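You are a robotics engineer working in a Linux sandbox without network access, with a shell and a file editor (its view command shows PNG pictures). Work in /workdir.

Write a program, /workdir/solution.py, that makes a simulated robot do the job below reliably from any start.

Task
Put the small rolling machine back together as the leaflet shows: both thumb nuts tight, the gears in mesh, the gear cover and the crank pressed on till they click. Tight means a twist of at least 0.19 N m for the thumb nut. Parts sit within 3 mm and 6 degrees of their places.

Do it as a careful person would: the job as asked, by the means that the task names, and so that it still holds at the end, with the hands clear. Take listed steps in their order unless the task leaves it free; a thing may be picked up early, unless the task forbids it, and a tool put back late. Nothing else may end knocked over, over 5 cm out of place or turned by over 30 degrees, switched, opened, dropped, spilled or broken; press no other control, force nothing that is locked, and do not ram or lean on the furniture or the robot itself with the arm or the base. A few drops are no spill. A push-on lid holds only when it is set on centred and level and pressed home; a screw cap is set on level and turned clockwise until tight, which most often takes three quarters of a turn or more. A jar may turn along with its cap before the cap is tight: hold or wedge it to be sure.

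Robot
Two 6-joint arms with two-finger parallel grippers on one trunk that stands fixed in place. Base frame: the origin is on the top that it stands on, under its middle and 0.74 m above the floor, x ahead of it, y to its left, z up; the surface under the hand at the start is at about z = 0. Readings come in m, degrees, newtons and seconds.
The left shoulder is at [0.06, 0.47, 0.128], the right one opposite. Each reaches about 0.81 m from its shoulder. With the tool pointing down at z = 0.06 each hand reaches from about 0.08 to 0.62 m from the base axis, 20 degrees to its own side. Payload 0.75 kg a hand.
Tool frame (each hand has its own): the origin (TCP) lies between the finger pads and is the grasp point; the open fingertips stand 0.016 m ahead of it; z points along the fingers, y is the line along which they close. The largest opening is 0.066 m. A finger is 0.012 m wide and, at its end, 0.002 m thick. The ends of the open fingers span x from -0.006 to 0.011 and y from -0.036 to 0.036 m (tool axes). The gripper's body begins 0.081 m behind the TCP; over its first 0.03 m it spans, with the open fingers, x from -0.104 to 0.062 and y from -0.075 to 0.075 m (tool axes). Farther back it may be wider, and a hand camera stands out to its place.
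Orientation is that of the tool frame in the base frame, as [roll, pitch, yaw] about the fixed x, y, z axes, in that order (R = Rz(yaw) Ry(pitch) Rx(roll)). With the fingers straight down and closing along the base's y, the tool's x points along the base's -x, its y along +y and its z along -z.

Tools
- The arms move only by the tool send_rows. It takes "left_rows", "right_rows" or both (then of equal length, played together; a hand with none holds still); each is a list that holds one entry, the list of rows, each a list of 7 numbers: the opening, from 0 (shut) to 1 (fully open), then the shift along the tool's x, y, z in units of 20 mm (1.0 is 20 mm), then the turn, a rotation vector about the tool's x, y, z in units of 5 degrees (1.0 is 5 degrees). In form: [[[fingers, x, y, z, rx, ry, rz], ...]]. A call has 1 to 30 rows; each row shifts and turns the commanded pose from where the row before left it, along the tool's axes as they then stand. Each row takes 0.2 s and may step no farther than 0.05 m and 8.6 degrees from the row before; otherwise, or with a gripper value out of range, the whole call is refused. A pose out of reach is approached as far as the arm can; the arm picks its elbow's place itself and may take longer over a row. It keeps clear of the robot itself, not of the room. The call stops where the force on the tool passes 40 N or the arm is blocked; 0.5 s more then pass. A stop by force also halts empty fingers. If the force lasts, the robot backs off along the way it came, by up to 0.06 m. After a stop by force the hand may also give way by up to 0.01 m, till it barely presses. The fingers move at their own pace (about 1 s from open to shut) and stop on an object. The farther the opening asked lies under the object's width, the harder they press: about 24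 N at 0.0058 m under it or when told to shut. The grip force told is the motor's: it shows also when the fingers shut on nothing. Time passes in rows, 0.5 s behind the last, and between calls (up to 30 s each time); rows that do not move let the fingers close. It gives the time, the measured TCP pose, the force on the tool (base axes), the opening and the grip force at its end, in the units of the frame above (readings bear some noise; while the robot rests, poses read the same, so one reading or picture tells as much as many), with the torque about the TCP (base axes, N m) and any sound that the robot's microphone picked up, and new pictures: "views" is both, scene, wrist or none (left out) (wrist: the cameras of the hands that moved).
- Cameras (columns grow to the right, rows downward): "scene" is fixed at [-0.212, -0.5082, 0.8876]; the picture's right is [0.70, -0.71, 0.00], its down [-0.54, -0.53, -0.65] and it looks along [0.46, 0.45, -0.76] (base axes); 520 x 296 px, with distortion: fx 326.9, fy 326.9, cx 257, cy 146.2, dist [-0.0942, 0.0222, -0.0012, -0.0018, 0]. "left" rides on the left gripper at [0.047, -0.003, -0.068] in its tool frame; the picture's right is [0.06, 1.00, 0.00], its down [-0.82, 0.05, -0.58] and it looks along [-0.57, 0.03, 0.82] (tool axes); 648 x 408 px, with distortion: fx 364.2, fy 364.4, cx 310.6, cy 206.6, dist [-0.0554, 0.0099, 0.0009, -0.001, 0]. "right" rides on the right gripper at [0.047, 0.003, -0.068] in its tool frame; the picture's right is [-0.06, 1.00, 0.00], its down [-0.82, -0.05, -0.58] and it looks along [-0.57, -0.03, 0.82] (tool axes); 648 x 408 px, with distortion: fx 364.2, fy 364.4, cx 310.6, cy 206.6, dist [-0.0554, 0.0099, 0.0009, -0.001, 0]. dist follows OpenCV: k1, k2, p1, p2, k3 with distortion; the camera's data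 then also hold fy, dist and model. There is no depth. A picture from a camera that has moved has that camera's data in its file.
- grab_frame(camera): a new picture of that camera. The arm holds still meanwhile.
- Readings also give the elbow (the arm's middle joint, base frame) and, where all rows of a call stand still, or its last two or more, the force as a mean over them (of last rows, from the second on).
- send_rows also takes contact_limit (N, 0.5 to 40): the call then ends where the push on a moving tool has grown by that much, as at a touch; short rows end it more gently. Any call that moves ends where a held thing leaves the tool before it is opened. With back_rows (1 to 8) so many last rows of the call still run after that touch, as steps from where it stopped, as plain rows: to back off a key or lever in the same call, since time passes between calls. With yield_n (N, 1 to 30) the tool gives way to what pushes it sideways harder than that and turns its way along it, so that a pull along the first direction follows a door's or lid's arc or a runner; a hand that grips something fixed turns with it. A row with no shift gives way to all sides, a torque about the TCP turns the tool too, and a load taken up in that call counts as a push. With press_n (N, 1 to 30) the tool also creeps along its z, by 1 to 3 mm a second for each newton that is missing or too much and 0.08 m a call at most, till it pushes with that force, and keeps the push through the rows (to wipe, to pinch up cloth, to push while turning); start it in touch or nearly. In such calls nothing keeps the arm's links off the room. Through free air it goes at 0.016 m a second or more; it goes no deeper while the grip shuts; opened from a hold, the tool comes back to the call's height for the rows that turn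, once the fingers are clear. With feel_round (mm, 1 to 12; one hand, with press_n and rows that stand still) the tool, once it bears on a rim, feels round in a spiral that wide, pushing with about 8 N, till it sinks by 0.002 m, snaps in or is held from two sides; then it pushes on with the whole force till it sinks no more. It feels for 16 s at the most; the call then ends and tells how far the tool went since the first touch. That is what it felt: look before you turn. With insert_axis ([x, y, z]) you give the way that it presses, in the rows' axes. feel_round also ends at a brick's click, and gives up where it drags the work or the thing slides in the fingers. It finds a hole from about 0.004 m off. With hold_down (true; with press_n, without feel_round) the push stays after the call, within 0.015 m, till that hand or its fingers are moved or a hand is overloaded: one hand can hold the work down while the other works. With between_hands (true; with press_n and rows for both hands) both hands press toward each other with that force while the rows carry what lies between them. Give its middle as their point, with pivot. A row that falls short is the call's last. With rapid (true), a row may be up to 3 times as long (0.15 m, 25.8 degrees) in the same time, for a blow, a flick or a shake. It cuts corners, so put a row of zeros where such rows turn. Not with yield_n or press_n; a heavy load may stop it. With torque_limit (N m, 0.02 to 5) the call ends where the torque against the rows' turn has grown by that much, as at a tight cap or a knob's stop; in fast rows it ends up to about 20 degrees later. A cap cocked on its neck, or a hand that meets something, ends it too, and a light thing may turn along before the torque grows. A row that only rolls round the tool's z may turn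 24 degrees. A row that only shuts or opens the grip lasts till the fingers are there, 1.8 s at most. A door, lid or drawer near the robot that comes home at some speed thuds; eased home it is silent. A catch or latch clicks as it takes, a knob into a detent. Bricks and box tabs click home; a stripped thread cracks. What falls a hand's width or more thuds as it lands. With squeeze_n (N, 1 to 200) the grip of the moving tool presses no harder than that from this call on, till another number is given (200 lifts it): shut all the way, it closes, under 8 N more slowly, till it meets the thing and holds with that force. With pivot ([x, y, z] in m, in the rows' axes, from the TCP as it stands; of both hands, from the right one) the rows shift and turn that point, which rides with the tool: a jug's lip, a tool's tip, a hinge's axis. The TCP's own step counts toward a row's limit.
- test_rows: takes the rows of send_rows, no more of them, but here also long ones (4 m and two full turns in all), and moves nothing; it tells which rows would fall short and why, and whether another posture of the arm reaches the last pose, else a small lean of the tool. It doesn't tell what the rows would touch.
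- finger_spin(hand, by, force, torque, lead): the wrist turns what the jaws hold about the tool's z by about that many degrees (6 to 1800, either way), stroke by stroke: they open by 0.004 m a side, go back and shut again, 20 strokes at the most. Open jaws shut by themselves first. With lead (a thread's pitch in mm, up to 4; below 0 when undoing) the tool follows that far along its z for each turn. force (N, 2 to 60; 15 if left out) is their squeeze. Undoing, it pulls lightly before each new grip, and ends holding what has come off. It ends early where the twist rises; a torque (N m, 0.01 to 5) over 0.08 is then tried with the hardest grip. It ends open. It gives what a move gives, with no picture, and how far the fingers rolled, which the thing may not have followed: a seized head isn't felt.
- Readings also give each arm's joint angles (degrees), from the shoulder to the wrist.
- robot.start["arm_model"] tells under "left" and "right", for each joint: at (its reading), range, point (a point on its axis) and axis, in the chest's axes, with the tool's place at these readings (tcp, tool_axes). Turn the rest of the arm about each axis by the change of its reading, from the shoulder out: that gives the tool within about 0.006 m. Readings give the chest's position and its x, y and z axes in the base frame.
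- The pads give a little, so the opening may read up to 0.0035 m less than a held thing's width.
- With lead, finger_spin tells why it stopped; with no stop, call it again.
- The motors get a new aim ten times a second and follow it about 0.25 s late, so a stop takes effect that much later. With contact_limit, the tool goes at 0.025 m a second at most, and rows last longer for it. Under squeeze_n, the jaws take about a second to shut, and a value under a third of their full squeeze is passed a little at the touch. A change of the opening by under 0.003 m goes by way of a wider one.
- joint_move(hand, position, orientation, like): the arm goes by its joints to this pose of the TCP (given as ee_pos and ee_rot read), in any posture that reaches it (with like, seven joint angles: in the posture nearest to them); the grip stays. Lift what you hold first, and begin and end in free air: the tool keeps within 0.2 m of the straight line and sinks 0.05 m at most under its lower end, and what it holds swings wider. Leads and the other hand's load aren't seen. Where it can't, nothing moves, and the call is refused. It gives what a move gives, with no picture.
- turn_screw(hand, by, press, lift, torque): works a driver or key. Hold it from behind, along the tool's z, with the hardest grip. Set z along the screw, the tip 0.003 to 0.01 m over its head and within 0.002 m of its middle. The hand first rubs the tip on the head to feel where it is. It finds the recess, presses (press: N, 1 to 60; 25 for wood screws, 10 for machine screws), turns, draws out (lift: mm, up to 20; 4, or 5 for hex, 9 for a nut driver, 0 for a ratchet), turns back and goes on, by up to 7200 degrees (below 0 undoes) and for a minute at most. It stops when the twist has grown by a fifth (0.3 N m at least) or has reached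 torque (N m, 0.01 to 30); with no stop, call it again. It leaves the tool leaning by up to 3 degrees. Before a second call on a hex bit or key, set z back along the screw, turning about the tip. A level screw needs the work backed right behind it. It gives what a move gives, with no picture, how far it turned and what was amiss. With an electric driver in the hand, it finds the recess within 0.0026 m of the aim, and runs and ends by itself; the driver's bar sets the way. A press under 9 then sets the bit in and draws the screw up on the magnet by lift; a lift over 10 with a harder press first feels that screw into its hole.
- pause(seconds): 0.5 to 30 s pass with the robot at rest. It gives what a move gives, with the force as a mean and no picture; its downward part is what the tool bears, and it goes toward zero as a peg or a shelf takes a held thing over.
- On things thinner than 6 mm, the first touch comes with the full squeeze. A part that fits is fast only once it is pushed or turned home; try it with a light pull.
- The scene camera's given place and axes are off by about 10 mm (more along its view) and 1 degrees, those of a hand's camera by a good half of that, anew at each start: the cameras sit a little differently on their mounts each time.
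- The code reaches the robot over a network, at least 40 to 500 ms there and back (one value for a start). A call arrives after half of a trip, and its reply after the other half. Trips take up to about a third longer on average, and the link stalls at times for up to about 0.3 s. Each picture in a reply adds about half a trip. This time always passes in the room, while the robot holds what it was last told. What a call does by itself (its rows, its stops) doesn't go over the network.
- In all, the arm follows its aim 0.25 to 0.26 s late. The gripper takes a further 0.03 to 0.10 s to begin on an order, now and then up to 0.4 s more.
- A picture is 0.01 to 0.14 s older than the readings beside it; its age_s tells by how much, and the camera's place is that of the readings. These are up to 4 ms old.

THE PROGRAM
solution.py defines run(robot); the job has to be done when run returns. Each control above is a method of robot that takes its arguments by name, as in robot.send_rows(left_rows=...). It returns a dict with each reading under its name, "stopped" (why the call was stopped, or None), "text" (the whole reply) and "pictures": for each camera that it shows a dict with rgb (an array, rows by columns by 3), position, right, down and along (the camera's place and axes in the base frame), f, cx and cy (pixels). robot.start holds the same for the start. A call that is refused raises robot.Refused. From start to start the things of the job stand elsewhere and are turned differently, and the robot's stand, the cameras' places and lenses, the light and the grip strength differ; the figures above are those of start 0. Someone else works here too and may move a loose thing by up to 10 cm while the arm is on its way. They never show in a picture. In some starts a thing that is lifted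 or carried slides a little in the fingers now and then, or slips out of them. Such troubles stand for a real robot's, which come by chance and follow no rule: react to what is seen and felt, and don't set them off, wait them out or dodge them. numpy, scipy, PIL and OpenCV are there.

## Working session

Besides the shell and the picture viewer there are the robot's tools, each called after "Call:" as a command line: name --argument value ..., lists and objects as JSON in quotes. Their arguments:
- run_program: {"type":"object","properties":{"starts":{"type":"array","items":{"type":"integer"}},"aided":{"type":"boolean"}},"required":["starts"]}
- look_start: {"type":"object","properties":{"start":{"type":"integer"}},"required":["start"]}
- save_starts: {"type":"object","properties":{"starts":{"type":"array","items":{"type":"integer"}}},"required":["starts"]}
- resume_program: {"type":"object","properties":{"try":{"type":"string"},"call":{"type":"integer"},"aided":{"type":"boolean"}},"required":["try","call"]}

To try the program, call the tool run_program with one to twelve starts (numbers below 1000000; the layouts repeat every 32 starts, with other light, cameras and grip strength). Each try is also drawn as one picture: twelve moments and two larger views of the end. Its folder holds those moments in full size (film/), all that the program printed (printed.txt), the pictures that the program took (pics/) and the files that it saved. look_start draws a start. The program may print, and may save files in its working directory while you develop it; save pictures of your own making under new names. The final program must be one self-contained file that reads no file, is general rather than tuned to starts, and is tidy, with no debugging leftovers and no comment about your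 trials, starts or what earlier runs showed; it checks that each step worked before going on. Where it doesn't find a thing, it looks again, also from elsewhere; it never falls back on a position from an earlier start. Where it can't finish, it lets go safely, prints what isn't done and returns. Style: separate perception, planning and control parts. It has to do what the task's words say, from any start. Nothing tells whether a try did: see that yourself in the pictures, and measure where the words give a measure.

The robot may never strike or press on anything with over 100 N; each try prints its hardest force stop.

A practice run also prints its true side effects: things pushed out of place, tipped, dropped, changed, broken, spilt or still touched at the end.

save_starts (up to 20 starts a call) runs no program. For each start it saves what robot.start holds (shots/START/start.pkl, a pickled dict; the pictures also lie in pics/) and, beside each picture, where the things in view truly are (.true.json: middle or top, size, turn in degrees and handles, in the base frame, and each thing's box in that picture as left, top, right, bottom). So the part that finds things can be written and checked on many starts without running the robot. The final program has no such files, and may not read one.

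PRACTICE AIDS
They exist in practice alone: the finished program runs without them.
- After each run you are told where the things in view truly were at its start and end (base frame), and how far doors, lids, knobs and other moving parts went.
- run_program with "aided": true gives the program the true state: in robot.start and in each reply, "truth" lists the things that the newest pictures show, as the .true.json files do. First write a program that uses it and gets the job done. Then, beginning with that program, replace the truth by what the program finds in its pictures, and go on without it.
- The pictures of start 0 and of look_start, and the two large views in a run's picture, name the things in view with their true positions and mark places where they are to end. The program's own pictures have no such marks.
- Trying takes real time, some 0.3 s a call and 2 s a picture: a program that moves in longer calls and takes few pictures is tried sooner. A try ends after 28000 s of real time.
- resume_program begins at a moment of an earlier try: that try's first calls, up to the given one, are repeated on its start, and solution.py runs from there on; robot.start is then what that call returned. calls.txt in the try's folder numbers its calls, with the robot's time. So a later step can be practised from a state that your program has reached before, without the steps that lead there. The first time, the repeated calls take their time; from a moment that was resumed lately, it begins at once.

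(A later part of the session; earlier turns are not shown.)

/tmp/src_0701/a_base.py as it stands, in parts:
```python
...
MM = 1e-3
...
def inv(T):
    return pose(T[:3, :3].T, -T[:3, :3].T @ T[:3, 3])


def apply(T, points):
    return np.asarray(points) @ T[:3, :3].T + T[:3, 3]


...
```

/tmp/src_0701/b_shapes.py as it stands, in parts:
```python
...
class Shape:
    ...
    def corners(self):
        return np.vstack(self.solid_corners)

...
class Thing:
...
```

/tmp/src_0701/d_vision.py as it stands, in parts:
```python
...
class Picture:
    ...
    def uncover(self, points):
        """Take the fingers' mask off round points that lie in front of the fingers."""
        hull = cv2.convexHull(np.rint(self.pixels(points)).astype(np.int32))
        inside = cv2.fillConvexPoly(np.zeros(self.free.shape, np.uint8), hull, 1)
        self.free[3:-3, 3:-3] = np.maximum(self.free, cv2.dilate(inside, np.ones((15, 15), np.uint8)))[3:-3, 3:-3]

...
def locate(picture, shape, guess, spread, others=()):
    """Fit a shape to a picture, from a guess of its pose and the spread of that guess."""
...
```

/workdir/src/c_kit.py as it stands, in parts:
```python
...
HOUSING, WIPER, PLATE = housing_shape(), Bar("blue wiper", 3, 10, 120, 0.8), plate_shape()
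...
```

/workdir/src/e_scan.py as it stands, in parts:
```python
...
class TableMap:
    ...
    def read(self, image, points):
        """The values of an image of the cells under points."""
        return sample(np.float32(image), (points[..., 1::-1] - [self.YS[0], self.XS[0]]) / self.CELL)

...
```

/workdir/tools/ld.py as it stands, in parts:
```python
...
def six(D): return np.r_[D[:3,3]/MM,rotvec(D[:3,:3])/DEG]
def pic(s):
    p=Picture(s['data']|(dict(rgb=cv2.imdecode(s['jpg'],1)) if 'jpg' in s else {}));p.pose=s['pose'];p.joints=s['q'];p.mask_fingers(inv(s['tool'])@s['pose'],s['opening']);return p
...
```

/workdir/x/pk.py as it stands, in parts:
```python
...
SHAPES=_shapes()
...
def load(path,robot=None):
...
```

```bash
cd /workdir; cat tools/t_wip.py; cat tools/ld.py; cat x/dev.py | head -120
```

```text
# refit the held wiper in logged pictures; t_wip.py runs
exec(open('/workdir/tools/ld.py').read());cv2.setNumThreads(1)
import re
def nums(s): return [float(x) for x in re.findall(r'-?\d+\.?\d*',s)]
out=[]
for d in sorted(sum((glob.glob('/workdir/runs/'+g+'*') for g in sys.argv[1:]),[])):
    S=pickle.load(open(d+'/shots.pkl','rb'));L=open(d+'/log.txt').read()
    for k in (2,3):
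        m=re.search(r'STATE step %d .*?STATE'%k,L,re.S)
        if not m: continue
        t=m[0];pk=re.search(r'pick.*tilt (-?\d+)',t);ids=[int(i) for i in re.findall(r'trk (\d+) see_load',t)[:2]];P=re.findall(r'PECK 26 \[(.*?)\]',t)
        if len(ids)<2 or t.count(' pick ')>1: continue
        seat=re.search(r'seat 3 \[(.*?)\]',t);seat=nums(seat[1])
        class A: pass
        a=A();s=S[ids[0]];a.load=Thing(WIPER,inv(s['tool'])@s['fits'][0][1]);sup=[]
        for j,i in enumerate(ids):
            s=S[i];a.tool=s['tool'];a.held=Thing(WIPER,a.tool@a.load.pose);n,g,T,sp,o=s['fits'][0];p=pic(s)
            Arm.see_load(a,p,[Thing(SHAPES[x],y) for x,y in o],j==0)
            sup.append(locate(p,WIPER,a.tool@a.load.pose,sp[0]*.01).support)
        dlt=six(inv(T)@a.tool@a.load.pose);pe=np.array(nums(P[0]))
        print(d[14:],k,'tilt',pk[1],'pecks',len(P),'sup',np.array(sup),'new-old',dlt[:5],'seat z %.1f -> %.1f'%(seat[2],seat[2]+dlt[2]),'peck1',pe[:2],flush=True)
        if len(P)<3: out.append([seat[2],seat[2]+dlt[2]])
print(np.mean(out,0),np.std(out,0))
import glob,pickle,sys,time,json
exec(''.join(open(f).read() for f in sorted(glob.glob('/workdir/src/*.py'))))
exec(open('/workdir/x/pk.py').read())
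def say(*a): pass
def true_pose(t): return upright([*t['centre'][:2],t['foot_top_z'][0]],t['yaw']*DEG)@shift(-.0327*(t['name']=='crank'))
np.set_printoptions(precision=2,suppress=True,linewidth=200)
def six(D): return np.r_[D[:3,3]/MM,rotvec(D[:3,:3])/DEG]
def pic(s):
    p=Picture(s['data']|(dict(rgb=cv2.imdecode(s['jpg'],1)) if 'jpg' in s else {}));p.pose=s['pose'];p.joints=s['q'];p.mask_fingers(inv(s['tool'])@s['pose'],s['opening']);return p
def draw(p,items,sc=3,half=None,centre=None,others=(),gain=1):
    im=cv2.resize(np.clip(p.rgb[:,:,::-1].astype(float)*gain,0,255).astype(np.uint8),None,fx=sc,fy=sc,interpolation=cv2.INTER_CUBIC);allp=[]
    for k,(sh,T,*o) in enumerate(items):
        pts=visible_edges(p,sh,T,o[0] if o else others)[0]
        if not len(pts): continue
        u=p.pixels(apply(T,pts));ok=p.shows(apply(T,pts));allp.append(u[ok])
        for a in u[ok]: cv2.circle(im,tuple(((a+.5)*sc*8-4).astype(int)),8,[(0,0,255),(0,255,0),(255,0,255),(0,255,255)][k%4],-1,cv2.LINE_AA,3)
    if half:
        c=np.array(centre) if centre is not None else (np.vstack(allp).mean(0) if sum(map(len,allp)) else p.centre);c=(c*sc).astype(int);h=int(half*sc)
        im=np.pad(im,((h,h),(h,h),(0,0)))[c[1]:c[1]+2*h,c[0]:c[0]+2*h]
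    return im
def sheet(ims,cols,out):
    h=max(i.shape[0] for i in ims);w=max(i.shape[1] for i in ims);ims=[np.pad(i,((0,h-i.shape[0]),(0,w-i.shape[1]),(0,0))) for i in ims]
    while len(ims)%cols: ims.append(ims[0]*0)
    cv2.imwrite(out,np.vstack([np.hstack(ims[i:i+cols]) for i in range(0,len(ims),cols)]))
def label(im,t): im=np.ascontiguousarray(im);cv2.putText(im,t,(3,13),0,.45,(0,255,255),1);return im
def dims(build,x0,pics,T0,sig=(2,2,.2,.1,.1,.01),psig=.7,cam=(.4,.4,.4,.1,.1,.1)):
    x=np.array(x0,float);n=len(x);m=len(pics);g=np.zeros(6);c=np.zeros((m,6))
    P=np.r_[np.broadcast_to(psig,n),sigmas(*sig),np.tile(sigmas(*cam),m)]
    f=[locate(p,build(*x),T0,np.diag(sigmas(*sig))) for p in pics];T0=max(f,key=lambda a:a.support*min(a.count,60)).pose
    for it,reach in enumerate((5,4,3,3,2,2,2,1.5,1.5)):
        H=np.diag(P**-2.);b=-np.r_[x-x0,g,c.ravel()]/P**2;sh=build(*x);res=[]
        for i,p in enumerate(pics):
            T=T0@twist(g+c[i]);eye=apply(inv(T),p.pose[:3,3]);pts,tan,sg=sh.edges(eye);ok=~sh.hides(pts,eye,-.35*MM)&p.shows(apply(T,pts))
            if ok.sum()<5: continue
            u,nr,J=linearise(p,T,pts[ok],tan[ok]);off,st=p.find_edges(u,nr,sg[ok],np.full(len(u),float(reach)));A=np.zeros((len(u),len(P)))
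            for k in range(n):
                for e in(1e-3,-1e-3):
                    p2=build(*(x+np.eye(n)[k]*e)).edges(eye)[0]
                    if len(p2)==len(pts): A[:,k]=(J[:,:3]*(p2-pts)[ok]).sum(1)/e;break
            A[:,n:n+6]=J;A[:,n+6+6*i:n+12+6*i]=J;w=st**2/(st**2+14**2)/.3**2/(1+(off/(.5*reach))**2)**2
            H+=A.T@(A*w[:,None]);b+=A.T@(w*off);res.append(np.mean((abs(off)<.9)*np.minimum(st/16,1)))
        d=np.linalg.solve(H,b);x=x+d[:n];g=g+d[n:n+6];c=c+d[n+6:].reshape(m,6)
    print('x',x,'sd',np.sqrt(np.diag(np.linalg.inv(H)))[:n],'sup',np.array(res),'pose',six(T0@twist(g)))
    return build(*x),[T0@twist(g+c[i]) for i in range(m)]

def truths(S):
    T=[]
    for s in S:
        for t in s['truth']:
            if 'centre' in t and not any(u['name']==t['name'] and norm(np.subtract(u['centre'],t['centre']))<.005 for u in T): T.append(t)
    tr={}
    for t in T: tr.setdefault(t['name'],[]).append(upright([*t['centre'][:2],t['foot_top_z'][0]],t['yaw']*DEG)@shift(-.0327*(t['name']=='crank')))
    return tr
import time,os,traceback
cv2.setNumThreads(1)
np.set_printoptions(precision=2,suppress=True,linewidth=220)
LOGF=open('log.txt','w');T0=time.time();TAP=[None];SHOTS=[];VERB=[0]
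def say(*a): print(TAP[0].n if TAP[0] else 0,*a,file=LOGF,flush=True)
class Tap:
    def __init__(s,robot): s.r=robot;s.start=robot.start;s.Refused=robot.Refused;s.n=0;s.truth=list(robot.start.get('truth',[]));TAP[0]=s;s.clock=0
    def __getattr__(s,k):
        f=getattr(s.r,k)
        def g(**kw):
            d=f(**kw);s.n+=1;s.clock=d.get('clock',s.clock)
            if d.get('truth'): s.truth=d['truth']
            extra=[l for l in d['text'].split('\n') if not l.startswith(('clock','left_','right_','chest','left joints','right joints','stops so far','hardest press'))]
            if extra: say('   #',k,' | '.join(extra)[:400])
            return d
        return g
def six(D): return np.r_[D[:3,3]/MM,rotvec(D[:3,:3])/DEG]
_send=Arm.send
def send(s,aims,*a,**k):
    q0=s.q;c0=s.aim;r=_send(s,aims,*a,**k)
    if VERB[0]: say('    ',s.side[0],len(aims),'daim',(aims[-1]-c0)/DEG,'dq',(s.q-q0)/DEG,'lead',(s.aim-s.q)/DEG,'p',s.tool[:3,3]/MM,'F',s.force)
    return r
Arm.send=send
_picture=Arm.picture
def picture(s):
    p=_picture(s);d=s.reply['pictures'][s.side];p.shot=dict(i=len(SHOTS),data={k:v for k,v in d.items() if k!='rgb'},jpg=cv2.imencode('.jpg',p.rgb,[1,96,cv2.IMWRITE_JPEG_SAMPLING_FACTOR,cv2.IMWRITE_JPEG_SAMPLING_FACTOR_444])[1],q=s.q,side=s.side,pose=p.pose,tool=s.tool,opening=s.opening,n=s.robot.n,truth=s.robot.truth,fits=[],tag='');SHOTS.append(p.shot);return p
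Arm.picture=picture
_locate=locate;QUIET=('sightings','<genexpr>','fit_mount','confirm','resting_fits','<listcomp>')
def locate(p,shape,guess,spread,others=()):
    f=_locate(p,shape,guess,spread,others);who=sys._getframe(1).f_code.co_name
    if who=='track': return f
    if hasattr(p,'shot') and who not in QUIET:
        p.shot['fits'].append((key(shape),guess,f.pose,spread,[(key(t.shape),t.pose) for t in others]));p.shot['tag']=who
        say('   loc',p.shot['i'],who,key(shape),round(f.support,2),f.count,six(inv(guess)@f.pose).round(1))
    return f
import sys
def keep(obj,name):
    dump((obj,TAP[0].n,TAP[0].truth),f'state_{TAP[0].n}.gz');say('STATE',name,'clock %.0f wall %.0f cpu %.0f'%(TAP[0].clock,time.time()-T0,time.process_time()))
def finish():
    import resource;pickle.dump(SHOTS,open('shots.pkl','wb'));say('END clock %.0f wall %.0f cpu %.0f MB %.0f'%(TAP[0].clock,time.time()-T0,time.process_time(),resource.getrusage(0).ru_maxrss/1024))
def true_pose(t): return upright([*t['centre'][:2],t['foot_top_z'][0]],t['yaw']*DEG)@shift(-.0327*(t['name']=='crank'))
_track=track
def track(p,shape,guess,tight,wide,others=()):
    f=_track(p,shape,guess,tight,wide,others);who=sys._getframe(1).f_code.co_name
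    if hasattr(p,'shot'):
        p.shot['fits'].append((key(shape),guess,f.pose,(tight,wide),[(key(t.shape),t.pose) for t in others]));p.shot['tag']=who
        say('   trk',p.shot['i'],who,key(shape),round(f.support,2),f.count,six(inv(guess)@f.pose).round(1))
    return f
def short_trace():
    e=sys.exc_info();return repr(e[1])+' @ '+' < '.join('%s:%d'%(f.name,f.lineno) for f in traceback.extract_tb(e[2])[::-1])
```

```bash
cd /workdir; cat src/g_plan.py src/h_grasp.py
```

```text
# ---------------------------------------------------------------------------
# Planning: free room, routes and views
# ---------------------------------------------------------------------------

DOWN = np.diag([-1.0, 1.0, -1.0])


def tool_frame(p, yaw, tilt=0.0):
    """A tool with level closing line; a tilt above 0 makes its camera look down more steeply."""
    return pose(rot(yaw * Z) @ DOWN @ rot(tilt * Y), p)


class Space:
    """The room that is free for an arm with a given hand and load."""

    FAR = 0.025

    def __init__(self, chain, points, wall, floor, hand, load):
        self.chain, self.hand, self.load = chain, hand, load
        self.points, self.wall, self.floor = points, wall, floor
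        self.tree = cKDTree(points)

    def with_hand(self, hand):
        """The same room for a bare hand of another shape."""
        space = copy.copy(self)
        space.hand, space.load = hand, None
        return space

    def body_gap(self, q):
        """The robot keeps its hand off its own body by the joints' readings, not by where the hand truly is."""
        T, gap = self.chain.forward(q), np.inf
        for body, foot in ((MAST, 0 * Z), (TURRET, self.chain.shoulder * [1, 1, 0])):
            if norm((T[:3, 3] - foot)[:2]) < 0.21 + body.bounds[1, 1]:
                gap = min(gap, self.hand.distance(apply(inv(T), body.skin + foot)).min(),
                          body.distance(apply(T, self.hand.corners) - foot).min())
        return gap

    def hand_gap(self, T):
        """The least distance of the hand and its load from the things."""
        gap = self.FAR
        for shape, place in [(self.hand, T)] + ([(self.load.shape, T @ self.load.pose)] if self.load else []):
            low, high = shape.bounds + [[-self.FAR], [self.FAR]]
            offsets = self.points - apply(place, (low + high) / 2)
            local = offsets[np.einsum("nk,nk->n", offsets, offsets) < norm(high - low) ** 2 / 4] @ place[:3, :3]
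            local = local[np.all(np.abs(local) < (high - low) / 2, 1)] + (low + high) / 2
            if len(local):
                gap = min(gap, shape.distance(local).min())
        return gap

    def line_gap(self, a, b):
        """The least distance of a line from the things."""
        return self.tree.query(np.linspace(a, b, int(norm(b - a) / 0.015) + 2), distance_upper_bound=0.08)[0].min()

    def gap(self, q, table=True):
        """The least distance of arm, hand and load from things, wall and table."""
        T, axes, joints = self.chain.links(q + self.chain.slack(q))
        corners = apply(T, self.hand.corners)
        body = corners[self.hand.corners[:, 2] < -0.015]
        if self.load:
            corners = np.vstack([corners, apply(T @ self.load.pose, self.load.shape.corners)])
        shoulder, _, elbow, wrist = joints[:4]
        crook = shoulder + rot(-0.195 * axes[1]) @ (elbow - shoulder)
        gaps = [self.hand_gap(T), (corners if table else body)[:, 2].min() - self.floor,
                self.body_gap(q) - 5 * MM, self.wall - corners[:, 1].max(),
                self.wall - max(crook[1] + 0.005 + 0.045 * abs(axes[1, 1]), wrist[1] + 0.03)]
        for a, b, radius in ((shoulder, crook, 0.035), (crook, elbow, 0.035), (elbow, wrist, 0.035)):
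            gaps.append(self.line_gap(a, b) - radius)
        return min(gaps)

    def sweep_is_free(self, a, b, margin, ends):
        """Whether a move by the joints keeps the margin; near the route's ends less will do."""
        n = int(travel(a, b) / 0.02) + 2
        for i in np.argsort(np.arange(1, n + 1) * 0.618 % 1):
            q = a + (b - a) * (i + 1) / n
            wanted = min([margin] + [gap - MM + 6 * margin * travel(q, end) for end, gap in ends])
            if self.gap(q) < wanted:
                return False
        return True

    def is_free_above(self, q, rise):
        """Whether the hand can rise straight up by so much and stay about as clear of things as it is."""
        T, least = self.chain.true_pose(q), self.gap(q) - MM
        column = [self.chain.joints_for(shift(z=height) @ T) for height in np.linspace(rise, 0, 6, endpoint=False)]
        return all(joints is not None and self.gap(joints) > least for joints in column)

    def ways_out(self, q):
        """(cost, waypoints) of moves that lift the hand out from among the things."""
        T = self.chain.true_pose(q)
        inward = unit((self.chain.shoulder - T[:3, 3]) * [1, 1, 0])
        first = self.chain.joints_for(shift(z=0.03) @ T)
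        ways = [(0.0, [q])]
        for rise, back in itertools.product((0.03, 0.08, 0.14, 0.22), (0.0, 0.06, -0.06)):
            top = self.chain.joints_for(pose(p=rise * Z + back * inward) @ T)
            if top is not None and np.abs(top - q).max() < 80 * DEG:
                ways.append((rise + abs(back), [q, top] if first is None or rise < 0.05 else [q, first, top]))
        return ways

    def route(self, start, goal, margin):
        """Joint waypoints from start to goal: straight if that is free, else over or round the things."""
        ends = [(start, self.gap(start)), (goal, self.gap(goal))]
        known = {}

        def free(*path):
            for a, b in zip(path, path[1:]):
                key = (a.tobytes(), b.tobytes())
                if key not in known:
                    known[key] = self.sweep_is_free(a, b, margin, ends)
                if not known[key]:
                    return False
            return True

        outs, homes = self.ways_out(start), self.ways_out(goal)
        for (_, out), (_, home) in sorted(itertools.product(outs, homes), key=lambda p: p[0][0] + p[1][0])[:60]:
            if free(*out) and free(*home) and free(out[-1], home[-1]):
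                return (out + home[::-1])[1:]
        trees = [[way for _, way in ways if free(*way)] for ways in (outs, homes)]
        rng = np.random.default_rng(0)
        for n in range(900):
            grown, other = trees[n % 2], trees[1 - n % 2]
            q = grown[rng.integers(len(grown))][-1] + rng.normal(size=6) * rng.choice([3, 8, 20]) * DEG
            q = np.clip(q + rng.uniform(0, 0.4) * (other[0][0] - q), Chain.LOW, Chain.HIGH)
            way, back = (min(tree, key=lambda way: travel(way[-1], q)) for tree in (grown, other))
            if free(way[-1], q):
                grown.append(way + [q])
                if free(q, back[-1]):
                    path = (way + [q] + back[::-1])[::-1 if n % 2 else 1]
                    for i in range(len(path) - 2, 0, -1):
                        if free(path[i - 1], path[i + 1]):
                            del path[i]
                    return path[1:]
        return None


def travel(a, b):
    """About how far the hand's outermost points go between two sets of joints."""
    return np.abs(b - a) @ [0.45, 0.45, 0.4, 0.22, 0.22, 0.12]


def arm_points(chain, q):
    """An arm that stands still, as an obstacle for the other one."""
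    T, _, (shoulder, _, elbow, wrist, *_) = chain.links(q + chain.slack(q))
    things = [Thing(ARM_HAND, T)]
    for a, b in ((shoulder, elbow), (elbow, wrist)):
        along = unit(b - a)
        across = unit(np.cross(along, [0.1, 0.2, 1.3]))
        things.append(Thing(ARM_LINK, pose(np.c_[across, np.cross(along, across), along], a)))
    return np.vstack([thing.skin for thing in things])


def strain(q):
    """A cost that grows as joints near their limits and the wrist twists."""
    room = np.minimum(q - Chain.LOW, Chain.HIGH - q)
    return np.sum(np.maximum(0, 1 - room / (12 * DEG)) ** 2) + 0.15 * q[3] ** 2 + 0.05 * q[5] ** 2


def view_joints(chain, mount, target, distance, bearing, slant, roll):
    """Joints that show a target a little above the picture's middle, clear of the fingers.

    The camera stands at a slant off the vertical, on a bearing counted from that of the shoulder.
    """
    bearing += yaw_to(chain.shoulder - target)
    towards = -np.array([np.sin(slant) * np.cos(bearing), np.sin(slant) * np.sin(bearing), np.cos(slant)])
    eye = target - distance * towards
    right = unit(np.cross(rot((yaw_to(eye - chain.shoulder) + roll) * Z)[:, 0], towards))
    R = np.c_[right, np.cross(towards, right), towards] @ rot(-14 * DEG * X)
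    return chain.joints_for(pose(R, eye) @ inv(mount))


def plan_view(space, screens, mount, target, distance, bearing, slant):
    """Joints for a view of a target past the screens, as near to the wished one as may be; None if there are none."""
    changes = itertools.product((0, 0.03, 0.06, 0.1, 0.16), (0, 0.4, -0.4, 1.2, -1.2, np.pi), (0, -0.25, 0.25, 0.5),
                                (0, 0.6, -0.6, 1.2, -1.2, 2, -2, 3))
    best, least = None, np.inf
    for cost, (farther, aside, lower, roll) in sorted((np.abs(c) @ [8, 0.7, 2, 0.2], c) for c in changes):
        if cost > least:
            break
        q = view_joints(space.chain, mount, target, distance + farther, bearing + aside, slant + lower, roll)
        if q is None or cost + strain(q) > least or space.gap(q) < 18 * MM:
            continue
        eye = (space.chain.true_pose(q) @ mount)[:3, 3]
        if not any(thing.hides(target + 0.01 * np.array([X, Y, -X, -Y]), eye).any() for thing in screens):
            best, least = q, cost + strain(q)
    return best


class Coverage:
    """Chooses views that show what has not been looked at, the likeliest places first."""

    def __init__(self, cells, weights, arms):
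        self.cells, self.weights = cells, weights / weights.sum()
        self.views = []
        targets = sheet_of(np.arange(-0.04, 0.62, 0.11), np.arange(-0.44, 0.6, 0.11)).reshape(-1, 3)
        angles = (0, 0, 0), (0, 0.55, 0), (np.pi, 0.4, 0), (1.6, 0.45, 0), (-1.6, 0.45, 0), (0, 0.1, 1.5), (0, 0.1, -1.5)
        for arm, target, view in itertools.product(arms, targets, angles):
            q = view_joints(arm.chain, arm.mount, target, 0.35 + 0.06 * view[1], *view)
            if q is not None and strain(q) < 1:
                self.views.append((arm, q, self.shown(arm.preview(q))))

    def shown(self, picture):
        return picture.shows(self.cells) & (norm(self.cells - picture.pose[:3, 3]) < 0.45)

    def add(self, picture, things):
        shown = self.shown(picture)
        for thing in things:
            shown[shown] &= ~thing.hides(self.cells[shown], picture.pose[:3, 3])
        self.weights[shown] *= 0.2

    def next_view(self, active):
        """(gain, arm, joints) of the best view that is left, which is then spent."""
        gains = [self.weights[shown].sum() * (1 if arm is active else 0.5) / (1 + travel(arm.q, q))
                 for arm, q, shown in self.views]
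        arm, q, shown = self.views.pop(np.argmax(gains))
        return self.weights[shown].sum(), arm, q


# ---------------------------------------------------------------------------
# Planning: grips that suit both where a part waits and where it goes
# ---------------------------------------------------------------------------

PAD, EYE = np.array([[1, 0, 9], [47, 0, -68]]) * MM
TIP_ENDS, TIP_ROOM = (np.array([[back, 0, 16], [9.5, 0, 16]]) * MM for back in (-2, -5))
TILTS = np.array([0] + [sign * tilt for tilt in (*range(6, 42, 3), *range(42, 180, 6)) for sign in (1, -1)]) * DEG
STEEPEST, STROKE_STEP, SPARE, RELEASE = 61 * DEG, 15 * DEG, 12 * MM, 9 * MM


@dataclass
class Grip:
    pinch: Pinch
    tool: np.ndarray         # in the part's frame
    symmetry: np.ndarray     # the turn of the waiting part's frame that this is meant for


def tool_on(pinch, turn, tilt, pad):
    return pose(rot(turn * DEG), pinch.middle * MM * Z) @ tool_frame((0, 0, 0), 0, tilt) @ shift(-pad * MM, 0, -PAD[2])


def raised(tool, up, least, ends=TIP_ENDS):
    """A tool moved up as far as it takes for its fingertips to be at a height."""
    return pose(p=up * max(0, least - (apply(tool, ends) @ up).min())) @ tool


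def over_ground(tool, thing):
    """A grip on a thing, moved up so that the fingertips clear what the thing rests on."""
    ground = thing.heights[0] * (thing.heights[0] > 16 * MM and thing.shape is not PLATE)
    return raised(tool, thing.pose[2, :3], ground + MM - thing.pose[2, 3])


def hand_on(pinch):
    """The room that a hand takes as it holds a part and lets go of it."""
    return hand_shape(pinch.width, RELEASE / MM)


def clearing(thing, tool):
    """How far a tool rises from a thing until it is clear of it."""
    return thing.heights[1] - apply(tool, TIP_ROOM)[:, 2].min() + 14 * MM


def way_up(tool):
    """The steepest way along which the fingers slide off what they hold."""
    return unit(Z - tool[2, 1] * tool[:3, 1])


def attitude_cost(tool):
    """A cost for a tool that does not point straight down, or does not close level."""
    tilt, slope = np.pi - lean_of(tool), np.pi / 2 - arc(abs(tool[2, 1]))
    return tilt + 3 * slope if tilt < STEEPEST and slope < 35 * DEG else np.inf


def blindness(shape, tool, tilt):
    """A cost for a grip in which a large part hides its place from the camera, or a wiper shows only its end."""
    hiding = np.clip(-tilt, 0, 0.6) ** 2 * (is_tall(shape) or shape is PLATE)
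    end_on = max(0, 1 - shape.distance(apply(tool, [EYE]) * [1, 1, 0] + 0.05 * Z)[0] / (6 * MM)) * (shape is WIPER)
    return 8 * hiding + 3 * end_on


def column_cost(space, T, rise, wanted):
    """The cost of moving the tool up and down over a pose."""
    joints = [space.chain.joints_for(pose(p=h * way_up(T)) @ T) for h in (0, rise / 2, rise)]
    if any(q is None for q in joints) or np.abs(joints[0] - joints[-1]).max() > 70 * DEG:
        return np.inf
    least = np.inf
    for q in joints:
        least = min(least, space.gap(q, table=False))
        if least < 0.5 * MM:
            return np.inf
    return max(map(strain, joints)) + 3 * max(0, 1 - least / wanted) ** 2


def softness(chain, T):
    """A cost for fine work far out, where the arm gives way."""
    return (norm((T[:3, 3] - chain.shoulder)[:2]) / 0.52) ** 6


def place_options(space, shape, tool, goal):
    """(cost, pose) of a gripped part at its goal, in all its like-looking turns, the best first."""
    options = []
    for fall in goal.falls:
        for T in (shift(z=fall) @ goal.pose @ spin for spin in shape.spins):
            if attitude_cost(T @ tool) < np.inf and abs((T @ tool)[2, 1]) < 0.2:
                rise = max(goal.rise - fall, clearing(Thing(shape, T), T @ tool))
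                options.append((column_cost(space, T @ tool, rise, 6 * MM) + fall / 0.02, T))
        if any(cost < 3 for cost, _ in options):
            break
    return sorted((option for option in options if option[0] < np.inf), key=lambda option: option[0])


def passes(shape, pinch, tool, up):
    """Whether the hand gets down to a grip without meeting other portions of the part."""
    skin = apply(inv(tool), np.vstack([shape.skin - h * up for h in (0, 0.01, 0.025)]))
    return hand_shape(pinch.width + 4).distance(skin).min() > -0.5 * MM


class GripPlanner:
    """Finds the grips with which one arm can carry one part from berth to berth, unlike those already tried."""

    def __init__(self, space, shape, tried=()):
        self.shape, self.chain, self.tried, self.known = shape, space.chain, tried, {}
        self.spaces = {pinch: space.with_hand(hand_on(pinch)) for pinch in PINCHES[shape]}
        self.tools = [(pinch, tilt, tool_on(pinch, turn, tilt, pad)) for pinch in PINCHES[shape]
                      for turn in pinch.turns for tilt in TILTS for pad in pinch.pads]

    def drafts(self, source, goal):
        """(cost of the attitudes, pinch, tool, symmetries at the source) of the grips worth a closer look."""
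        shape = self.shape
        for pinch, tilt, tool in self.tools:
            end = min((goal.pose @ spin for spin in shape.spins[::len(shape.spins) // 2 or 1]),
                      key=lambda T: attitude_cost(T @ tool))
            if attitude_cost(end @ tool) == np.inf or abs((end @ tool)[2, 1]) > 0.2:
                continue
            starts = [(attitude_cost(source.pose @ turn @ tool), turn) for turn in shape.symmetries]
            least = min(cost for cost, _ in starts)
            if least < np.inf:
                tool = raised(tool, Z, pinch.tips * MM, TIP_ROOM) if lean_of(end) < 10 * DEG else tool
                cost = least + attitude_cost(end @ tool) + blindness(shape, tool, tilt) + 0.5 * PINCHES[shape].index(pinch)
                turns = [(start - least, turn) for start, turn in starts if start < least + 0.7]
                yield cost, pinch, over_ground(tool, Thing(shape, end)), turns

    def dislike(self, T):
        scale = sigmas(30, 30, 30, 25, 25, 25)
        return sum(3 * np.exp(-norm(untwist(inv(other) @ T) / scale) ** 2) for other in self.tried)

    def cost_at(self, goal, pinch, tool):
        key = goal, pinch, tool.round(4).tobytes()
            self.known[key] = min([cost for cost, _ in place_options(self.spaces[pinch], self.shape, tool, goal)] + [np.inf])

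    def plan(self, source, goal, most=np.inf):
        """(cost, grip) of the best grip; the cost is endless if there is none for less than the most."""
        best, least = None, most
        reach = softness(self.chain, goal.pose) + 0.45 * softness(self.chain, source.pose)
        for fixed, pinch, draft, starts in sorted(self.drafts(source, goal), key=lambda draft: draft[0]):
            if reach + fixed > least:
                break
            options = []
            for extra, turn in starts:
                part = Thing(self.shape, source.pose @ turn)
                tool = over_ground(draft, part)
                rise = max(source.rise, clearing(part, part.pose @ tool))
                extra += self.dislike(part.pose @ tool) + column_cost(self.spaces[pinch], part.pose @ tool, rise, 10 * MM)
                options.append((extra, tool, turn))
            cost, tool, turn = min(options, key=lambda option: option[0])
            if reach + fixed + cost < least and passes(self.shape, pinch, tool, (source.pose @ turn)[2, :3]):
                cost += reach + fixed + self.cost_at(goal, pinch, tool)
                if cost < least:
                    best, least = Grip(pinch, tool, turn), cost
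        return (least, best) if best else (np.inf, None)


def table_berths(room, shape, rest, farness):
    """Berths on free table in which a part rests like this, at up to six places, the least far first."""
    spots = sheet_of(np.arange(0.11, 0.45, 0.02), np.arange(-0.26, 0.45, 0.02)).reshape(-1, 3)
    yaws = np.arange(0, 2 * np.pi if lean_of(rest) > DEG else shape.period or DEG, 30 * DEG)
    turned_rests = [upright((0, 0, 0), yaw) @ rest for yaw in yaws]
    gaps = np.array([room(spots[:, None] + apply(T, shape.skin[::2])).min(1) for T in turned_rests]).T
    costs = np.array([farness(pose(p=spot)) for spot in spots]) + 2 * np.maximum(0, 1 - gaps.max(1) / 0.04) ** 2
    for _ in range(6):
        k = costs.argmin()
        yield [Berth(pose(p=spots[k]) @ T) for T, gap in zip(turned_rests, gaps[k]) if gap > 10 * MM]
        costs[norm(spots - spots[k]) < 0.05] = np.inf


def plan_relay(planners, source, goal, room):
    """(cost, index of the planner, berth) for laying a part where, and as, it can be gripped better.

    A berth from which no grip leads to the goal will do if the part lies nearer to upright in it,
    or at worst if it can be stood up from there.
    """
    shape, best = planners[0].shape, (np.inf, 0, None)
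    angle, fallen, _ = nearest_rest(Thing(shape, source.pose))
    takers = sorted(planners, key=lambda planner: softness(planner.chain, goal.pose))

    def farness(T):
        return softness(takers[0].chain, T) + min(softness(planner.chain, T) + softness(planner.chain, source.pose)
                                                  for planner in planners)

    def prospect(berth, index, most):
        if index < fallen or angle > 5 * DEG:
            most = min(most, 20 + 5 * index + farness(berth.pose))
        for taker in takers:
            most = min(most, taker.plan(berth, goal, most)[0])
        for taker, yaw in itertools.product(takers, (0, np.pi) if index == fallen > 0 and most > 40 else ()):
            most = min(most, 40 + taker.plan(berth, Berth(flat(berth.pose) @ pose(rot(yaw * Z))), most - 40)[0])
        return most

    for index, rest in enumerate(resting(shape)[:max(fallen + 1, 2)]):
        wobble = {LONG_ROLLER: 6, SHORT_ROLLER: 6, WIPER: 5, TUBE: 1}.get(shape, 0) if index == 0 else 0.5
        if not any(planners[0].drafts(source, Berth(rest))):
            continue
        for tried, berths in enumerate(table_berths(room, shape, rest, farness)):
            if best[0] < wobble + 2.5 + 0.6 * tried + np.pi * (fallen > 0):
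                break
            for berth in berths:
                onward = wobble + prospect(berth, index, best[0] - wobble)
                for k, giver in enumerate(planners):
                    if onward < best[0] - 0.01:
                        cost = onward + giver.plan(source, berth, best[0] - onward)[0]
                        best = (cost, k, berth) if cost < best[0] else best
    return best


def plan_inspection(space, preview, machine, spread, point, hover):
    """Lookouts from which the camera sees the machine past the load, each with its height over the hover."""
    home, options, given = space.chain.joints_for(hover), [], []
    if home is None:
        raise Trouble("the machine is out of reach")
    offsets = [np.zeros(3)] + [r * np.array([np.cos(a), np.sin(a), 0])
                               for r in (0.03, 0.05, 0.08, 0.12, 0.17) for a in (np.arange(8) * np.pi / 4)]
    for rise, offset in itertools.product((0, 0.025, 0.055), offsets):
        T = pose(p=machine.pose[:3, :3] @ offset + rise * Z) @ hover
        q = space.chain.joints_for(T)
        if q is not None and np.abs(q - home).max() < 50 * DEG:
            doubt, count = doubt_left(preview(q), machine, spread, point, [Thing(space.load.shape, T @ space.load.pose)])
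            cost = doubt / (0.25 * MM) + 3 * max(0, 1 - count / 90) + (norm(offset) + rise) / 0.08 + strain(q)
            options.append((cost + 2 * (space.load.shape is WIPER and abs(offset[1]) < 0.02), T, rise))
    for cost, T, rise in sorted(options, key=lambda option: option[0]):
        if any(norm(T[:3, 3] - other) < 0.05 for other in given):
            continue
        joints = [space.chain.joints_for(blend(T, shift(z=rise) @ hover, t)) for t in np.arange(7) / 6]
        if all(q is not None and space.gap(q) > wanted * MM for q, wanted in zip(joints, (6, 2, 1, 0, 0, -0.5, -0.5))):
            say("inspection", (T - hover)[:3, 3] / MM @ machine.pose[:3, :3], "cost %.2f" % cost)  #dev
            given.append(T[:3, 3])
            yield T, rise
    yield hover, 0.0


def plan_stroke(space, nut):
    """(cost, grips) for the longest clockwise turn of a nut; the grips are in the nut's frame."""
    best = np.inf, None
    turns = -np.arange(24) * STROKE_STEP / DEG
    for tilt in TILTS[np.abs(TILTS) < 50 * DEG]:
        fixed = 3 * abs(tilt) + softness(space.chain, nut)
        if best[0] < fixed + 1:
            break
        grips = [raised(tool_on(PINCHES[NUT][0], turn * Z, tilt, 0), Z, 9.5 * MM, TIP_ROOM) for turn in turns]
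        joints = [space.chain.joints_for(nut @ grip) for grip in grips]
        free = [q is not None and np.all(np.minimum(q - Chain.LOW, Chain.HIGH - q) > 2 * DEG)
                and space.gap(q) > 2.5 * MM for q in joints]
        for first in np.flatnonzero(free):
            run = [first]
            while len(run) < 23 and free[(run[-1] + 1) % 24] \
                    and np.abs(joints[(run[-1] + 1) % 24] - joints[run[-1]]).max() < 45 * DEG:
                run.append((run[-1] + 1) % 24)
            cost = fixed + 20 / max(len(run) - 1, 0.01)
            if len(run) > 4 and cost < best[0] and column_cost(space, nut @ grips[first], 0.035, 6 * MM) < np.inf:
                best = cost, [grips[k] for k in run]
    return best


def plan_nudge(space, machine, side):
    """(cost, poses) on which shut fingertips reach in beside a wiper that leans outward and push it upright."""
    best = np.inf, None
    for yaw, tilt, height in itertools.product((90, -90, 75, -75, 105, -105), (35, -35, 45, -45, 60, -60, 75, -75), (80, 62)):
        face = np.sign(yaw * tilt)
        T = tool_frame((0, 0, 0), yaw * DEG, tilt * DEG) @ shift(-(8.7 if tilt > 0 else -1.2) * MM, 0, -16 * MM)
        poses = [machine @ pose(p=np.array([side * (SLOT_X + x), face * y, height]) * MM) @ T
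                 for x, y in ((12, 55), (12, 6), (4.3, 6))]
        joints = [space.chain.joints_for(T) for T in poses]
        if all(q is not None and space.gap(q) > gap * MM for q, gap in zip(joints, (10, 1, -4))):
            cost = max(map(strain, joints)) + softness(space.chain, machine) + (abs(tilt) + abs(abs(yaw) - 90) * 3 - height) / 90
            best = min(best, (cost, poses), key=lambda option: option[0])
    return best


def cramp(space, room, points):
    """A cost for points on the table that a hand finds hard to get at."""
    low = 1 - np.minimum(room(points[None]) / 0.035, 1)
    high = 1 - np.minimum(space.tree.query(points * [1, 1, 0] + 0.1 * Z, distance_upper_bound=0.13)[0] / 0.13, 1)
    spot = points.mean(0)
    return np.mean(low ** 2 + high) + 0.3 * softness(space.chain, pose(p=np.abs(spot) * [1, space.chain.sign, 0]))


def plan_shove(space, part, room):
    """(cost, first pose, shift) of shut fingertips that push a fallen part to where it is less cramped."""
    skin, ground = part.skin, part.heights[0]
    foot = skin[skin[:, 2] < ground + 0.02] * [1, 1, 0]
    leeway = min(space.tree.query(skin)[0].min(), 6 * MM) - 1.5 * MM
    ways, best = [], (cramp(space, room, skin) - 0.02, None, None)
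    for heading in np.arange(24) * 15 * DEG:
        way = rot(heading * Z)[:, 0]
        for length in np.arange(1, 15) * 5 * MM:
            if space.tree.query(skin + length * way)[0].min() < leeway:
                break
            if round(length / MM) % 15 == 10:
                ways.append((cramp(space, room, skin + length * way), heading, length))
    for cost, heading, length in sorted(ways):
        way = rot(heading * Z)[:, 0]
        along, across, _ = ((foot - foot.mean(0)) @ rot(heading * Z)).T
        start = foot.mean(0) + (along[np.abs(across) < 9 * MM].min(initial=0) - 10 * MM) * way
        for tilt, turn in itertools.product((0, 20, -20, 40, -40, 58, -58), (90, -90, 0, 180, 45, -45, 135, -135)):
            if cost + abs(tilt) / 500 >= best[0]:
                break
            first = tool_frame(start, heading + turn * DEG, tilt * DEG) @ pose(p=-TIP_ENDS.mean(0))
            first = raised(first, Z, max(ground, 0) + 1.5 * MM)
            push = (length + 7 * MM) * way
            if all(column_cost(space, pose(p=t * push) @ first, 0.04, 5 * MM) < 3.5 for t in (0, 1, 0.5)) \
                    and space.hand.distance(apply(inv(first), np.vstack([skin, skin - 0.02 * Z]))).min() > 1.5 * MM:
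                best = cost + abs(tilt) / 500, first, push
    return best if best[1] is not None else (np.inf, None, None)
```

```bash
cd /workdir; cat > tools/t_end.py <<'EOF'
exec(open('/workdir/tools/ld.py').read());cv2.setNumThreads(1)
import re
for d in sorted(sum((glob.glob('/workdir/runs/'+g+'*') for g in sys.argv[1:]),[])):
    try: S=pickle.load(open(d+'/shots.pkl','rb'))
    except Exception: continue
    for s in S:
        for n,g,T,sp,o in s['fits'][:1]:
            if 'wiper' not in n.lower() or not isinstance(sp,tuple): continue
            eye=apply(inv(g),s['pose'][:3,3])
            if abs(eye[0])>0.012: continue
            p=pic(s);p.uncover(apply(g,WIPER.corners[WIPER.corners[:,2]>0]));oth=[Thing(SHAPES[x],y) for x,y in o]
            a=locate(p,WIPER,g,sp[0],oth);b=locate(p,WIPER,a.pose,sp[1],oth)
            print(d[14:],s['i'],'eye %.1f'%(eye[0]/MM),'tight %.2f %d ev %.0f'%(a.support,a.count,a.evidence),'foot',six(inv(g)@a.pose)[:3].round(1),'| wide %.2f %d ev %.0f'%(b.support,b.count,b.evidence),six(inv(g)@b.pose)[:3].round(1),'TAKEN' if b.evidence>=a.evidence+.08*abs(a.evidence)+3 else '',flush=True)
EOF
timeout 500 python tools/t_end.py 055 054 053 2>&1 | cut -c1-170 > /tmp/end.txt; wc -l /tmp/end.txt; grep -c TAKEN /tmp/end.txt; grep TAKEN /tmp/end.txt | head -40; cut -d' ' -f1 /tmp/end.txt | uniq -c
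```

```text
210 /tmp/end.txt
43
053_start34 50 eye -2.4 tight 0.78 46 ev 27 foot [0.  0.  0.3] | wide 0.88 46 ev 33 [ 0.4 -0.1  1.9] TAKEN
053_start34 51 eye -2.4 tight 0.89 48 ev 34 foot [ 0.7  0.  -0.1] | wide 0.89 62 ev 43 [ 0.6 -0.1 -0.2] TAKEN
053_start34 57 eye -2.5 tight 0.79 46 ev 27 foot [0.2 0.  0.2] | wide 0.86 48 ev 33 [-0.8  0.2 -0.2] TAKEN
053_start34 62 eye -2.5 tight 0.82 46 ev 29 foot [0.4 0.  0.1] | wide 0.87 60 ev 41 [0.6 0.1 1.1] TAKEN
053_start34 63 eye -2.5 tight 0.84 46 ev 31 foot [0.4 0.  0.2] | wide 0.88 60 ev 43 [0.5 0.1 1.1] TAKEN
053_start34 64 eye -2.5 tight 0.86 46 ev 32 foot [ 0.5  0.  -0. ] | wide 0.87 60 ev 42 [0.9 0.1 1.1] TAKEN
053_start34 66 eye -2.5 tight 0.84 46 ev 31 foot [0.1 0.  0.1] | wide 0.90 60 ev 43 [0.3 0.  1.2] TAKEN
053_start34 67 eye -2.5 tight 0.78 46 ev 27 foot [0.6 0.  0.1] | wide 0.89 60 ev 44 [0.8 0.2 1.4] TAKEN
053_start34 68 eye -2.6 tight 0.79 46 ev 28 foot [0.4 0.  0.1] | wide 0.90 46 ev 35 [-1.2  0.   1.5] TAKEN
053_start34 77 eye -2.5 tight 0.91 46 ev 35 foot [0.6 0.  0. ] | wide 0.93 60 ev 45 [ 0.6 -0.   0.1] TAKEN
053_start34 84 eye -2.5 tight 0.84 46 ev 30 foot [0.4 0.  0.1] | wide 0.67 80 ev 36 [-2.4 -0.2  0.1] TAKEN
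054_start34 46 eye -1.1 tight 0.66 44 ev 21 foot [ 0.4 -0.   0.3] | wide 0.78 48 ev 28 [-3.1 -0.3  1.6] TAKEN
054_start34 65 eye -3.1 tight 0.75 48 ev 26 foot [0.6 0.  0. ] | wide 0.87 46 ev 34 [-1.1  0.2  1.7] TAKEN
054_start34 72 eye -2.9 tight 0.74 48 ev 25 foot [0.3 0.  0.4] | wide 0.83 48 ev 32 [-1.2  0.   0.5] TAKEN
054_start66 46 eye -5.0 tight 0.51 100 ev 19 foot [1.1 0.  0.2] | wide 0.79 50 ev 30 [ 3.7  0.  -0.6] TAKEN
054_start66 47 eye -5.1 tight 0.52 100 ev 21 foot [0.1 0.  0.1] | wide 0.81 50 ev 32 [ 4.3  0.1 -1.4] TAKEN
054_start66 48 eye -3.6 tight 0.74 50 ev 27 foot [ 1.   0.  -0.1] | wide 0.85 64 ev 40 [ 2.2 -0.   0.6] TAKEN
054_start66 52 eye -3.7 tight 0.71 50 ev 25 foot [ 0.8  0.1 -0.2] | wide 0.88 52 ev 36 [ 1.3 -0.2 -4.8] TAKEN
054_start66 53 eye -3.8 tight 0.50 83 ev 16 foot [ 0.7  0.1 -0.2] | wide 0.55 100 ev 23 [-0.3  0.7 -1.4] TAKEN
054_start66 54 eye -4.1 tight 0.55 100 ev 23 foot [0.6 0.1 0.2] | wide 0.88 52 ev 37 [ 1.8 -0.1  0.3] TAKEN
054_start66 57 eye -3.9 tight 0.61 83 ev 27 foot [ 1.1  0.  -0.1] | wide 0.92 52 ev 39 [ 1.4 -0.  -0. ] TAKEN
054_start66 61 eye -5.4 tight 0.59 83 ev 26 foot [-0.   0.   0.3] | wide 0.80 52 ev 31 [ 0.5 -0.2  1.1] TAKEN
054_start66 63 eye -3.5 tight 0.73 52 ev 26 foot [-1.3 -0.   0.3] | wide 0.82 50 ev 32 [-1.1 -0.1  4. ] TAKEN
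054_start66 64 eye -3.2 tight 0.79 50 ev 30 foot [ 0.9  0.  -0. ] | wide 0.89 50 ev 36 [ 1.1  0.3 -1.8] TAKEN
054_start66 65 eye -3.3 tight 0.82 50 ev 32 foot [ 1.3 -0.   0.1] | wide 0.86 64 ev 41 [2.  0.  0.3] TAKEN
054_start66 68 eye -3.4 tight 0.53 50 ev 13 foot [ 0.3  0.1 -0.2] | wide 0.80 52 ev 31 [ 1.5  0.  -4.7] TAKEN
054_start66 70 eye -7.4 tight 0.53 100 ev 21 foot [ 0.4  0.  -0.4] | wide 0.84 52 ev 33 [ 4.7  0.1 -3.1] TAKEN
054_start66 71 eye -7.3 tight 0.47 99 ev 16 foot [-1.4  0.  -0.3] | wide 0.79 50 ev 30 [ 5.2  0.1 -0.5] TAKEN
054_start66 75 eye -4.7 tight 0.41 100 ev 8 foot [0.5 0.1 0.2] | wide 0.80 52 ev 30 [ 3.   0.1 -2. ] TAKEN
054_start66 77 eye -4.6 tight 0.40 100 ev 8 foot [0.2 0.  0.1] | wide 0.88 52 ev 36 [ 2.6 -0.1 -4.4] TAKEN
054_start66 78 eye -4.6 tight 0.44 82 ev 11 foot [ 0.7  0.  -0.2] | wide 0.78 52 ev 30 [ 2.4  0.3 -5. ] TAKEN
054_start67 57 eye -3.4 tight 0.51 41 ev 11 foot [-1.3 -0.1  0. ] | wide 0.73 41 ev 24 [-1.4 -0.   0.2] TAKEN
054_start67 61 eye 3.9 tight 0.59 46 ev 18 foot [-0.6 -0.   0.4] | wide 0.70 60 ev 31 [-3.3 -0.  -2.4] TAKEN
054_start67 62 eye 4.3 tight 0.59 46 ev 17 foot [0.3 0.  0.4] | wide 0.87 46 ev 37 [-1.2 -0.1  0.6] TAKEN
054_start67 64 eye 1.6 tight 0.72 40 ev 24 foot [ 1.4 -0.1  0.2] | wide 0.86 57 ev 41 [-3.6  0.1 -2.2] TAKEN
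054_start67 65 eye -3.2 tight 0.41 46 ev 5 foot [0.4 0.1 0.2] | wide 0.76 42 ev 27 [6.5 0.  1. ] TAKEN
054_start67 68 eye 3.8 tight 0.59 46 ev 18 foot [ 0.1 -0.  -0.8] | wide 0.73 44 ev 26 [ 1.8 -0.   0.7] TAKEN
054_start67 69 eye 4.4 tight 0.64 44 ev 20 foot [-0.2 -0.1  0.8] | wide 0.89 44 ev 36 [-2.3 -0.1  2.1] TAKEN
054_start67 70 eye 4.5 tight 0.36 44 ev 2 foot [ 0.8 -0.  -0.3] | wide 0.90 40 ev 34 [ 4.4 -0.1 -2.5] TAKEN
054_start67 71 eye -2.9 tight 0.14 44 ev -13 foot [-0.7  0.  -0.2] | wide 0.31 93 ev -3 [-5.4  0.3 -0.5] TAKEN
     50 053_start34
     37 054_start34
     39 054_start66
     45 054_start67
     35 055_start34
      2 055_start66
      2 055_start86
```

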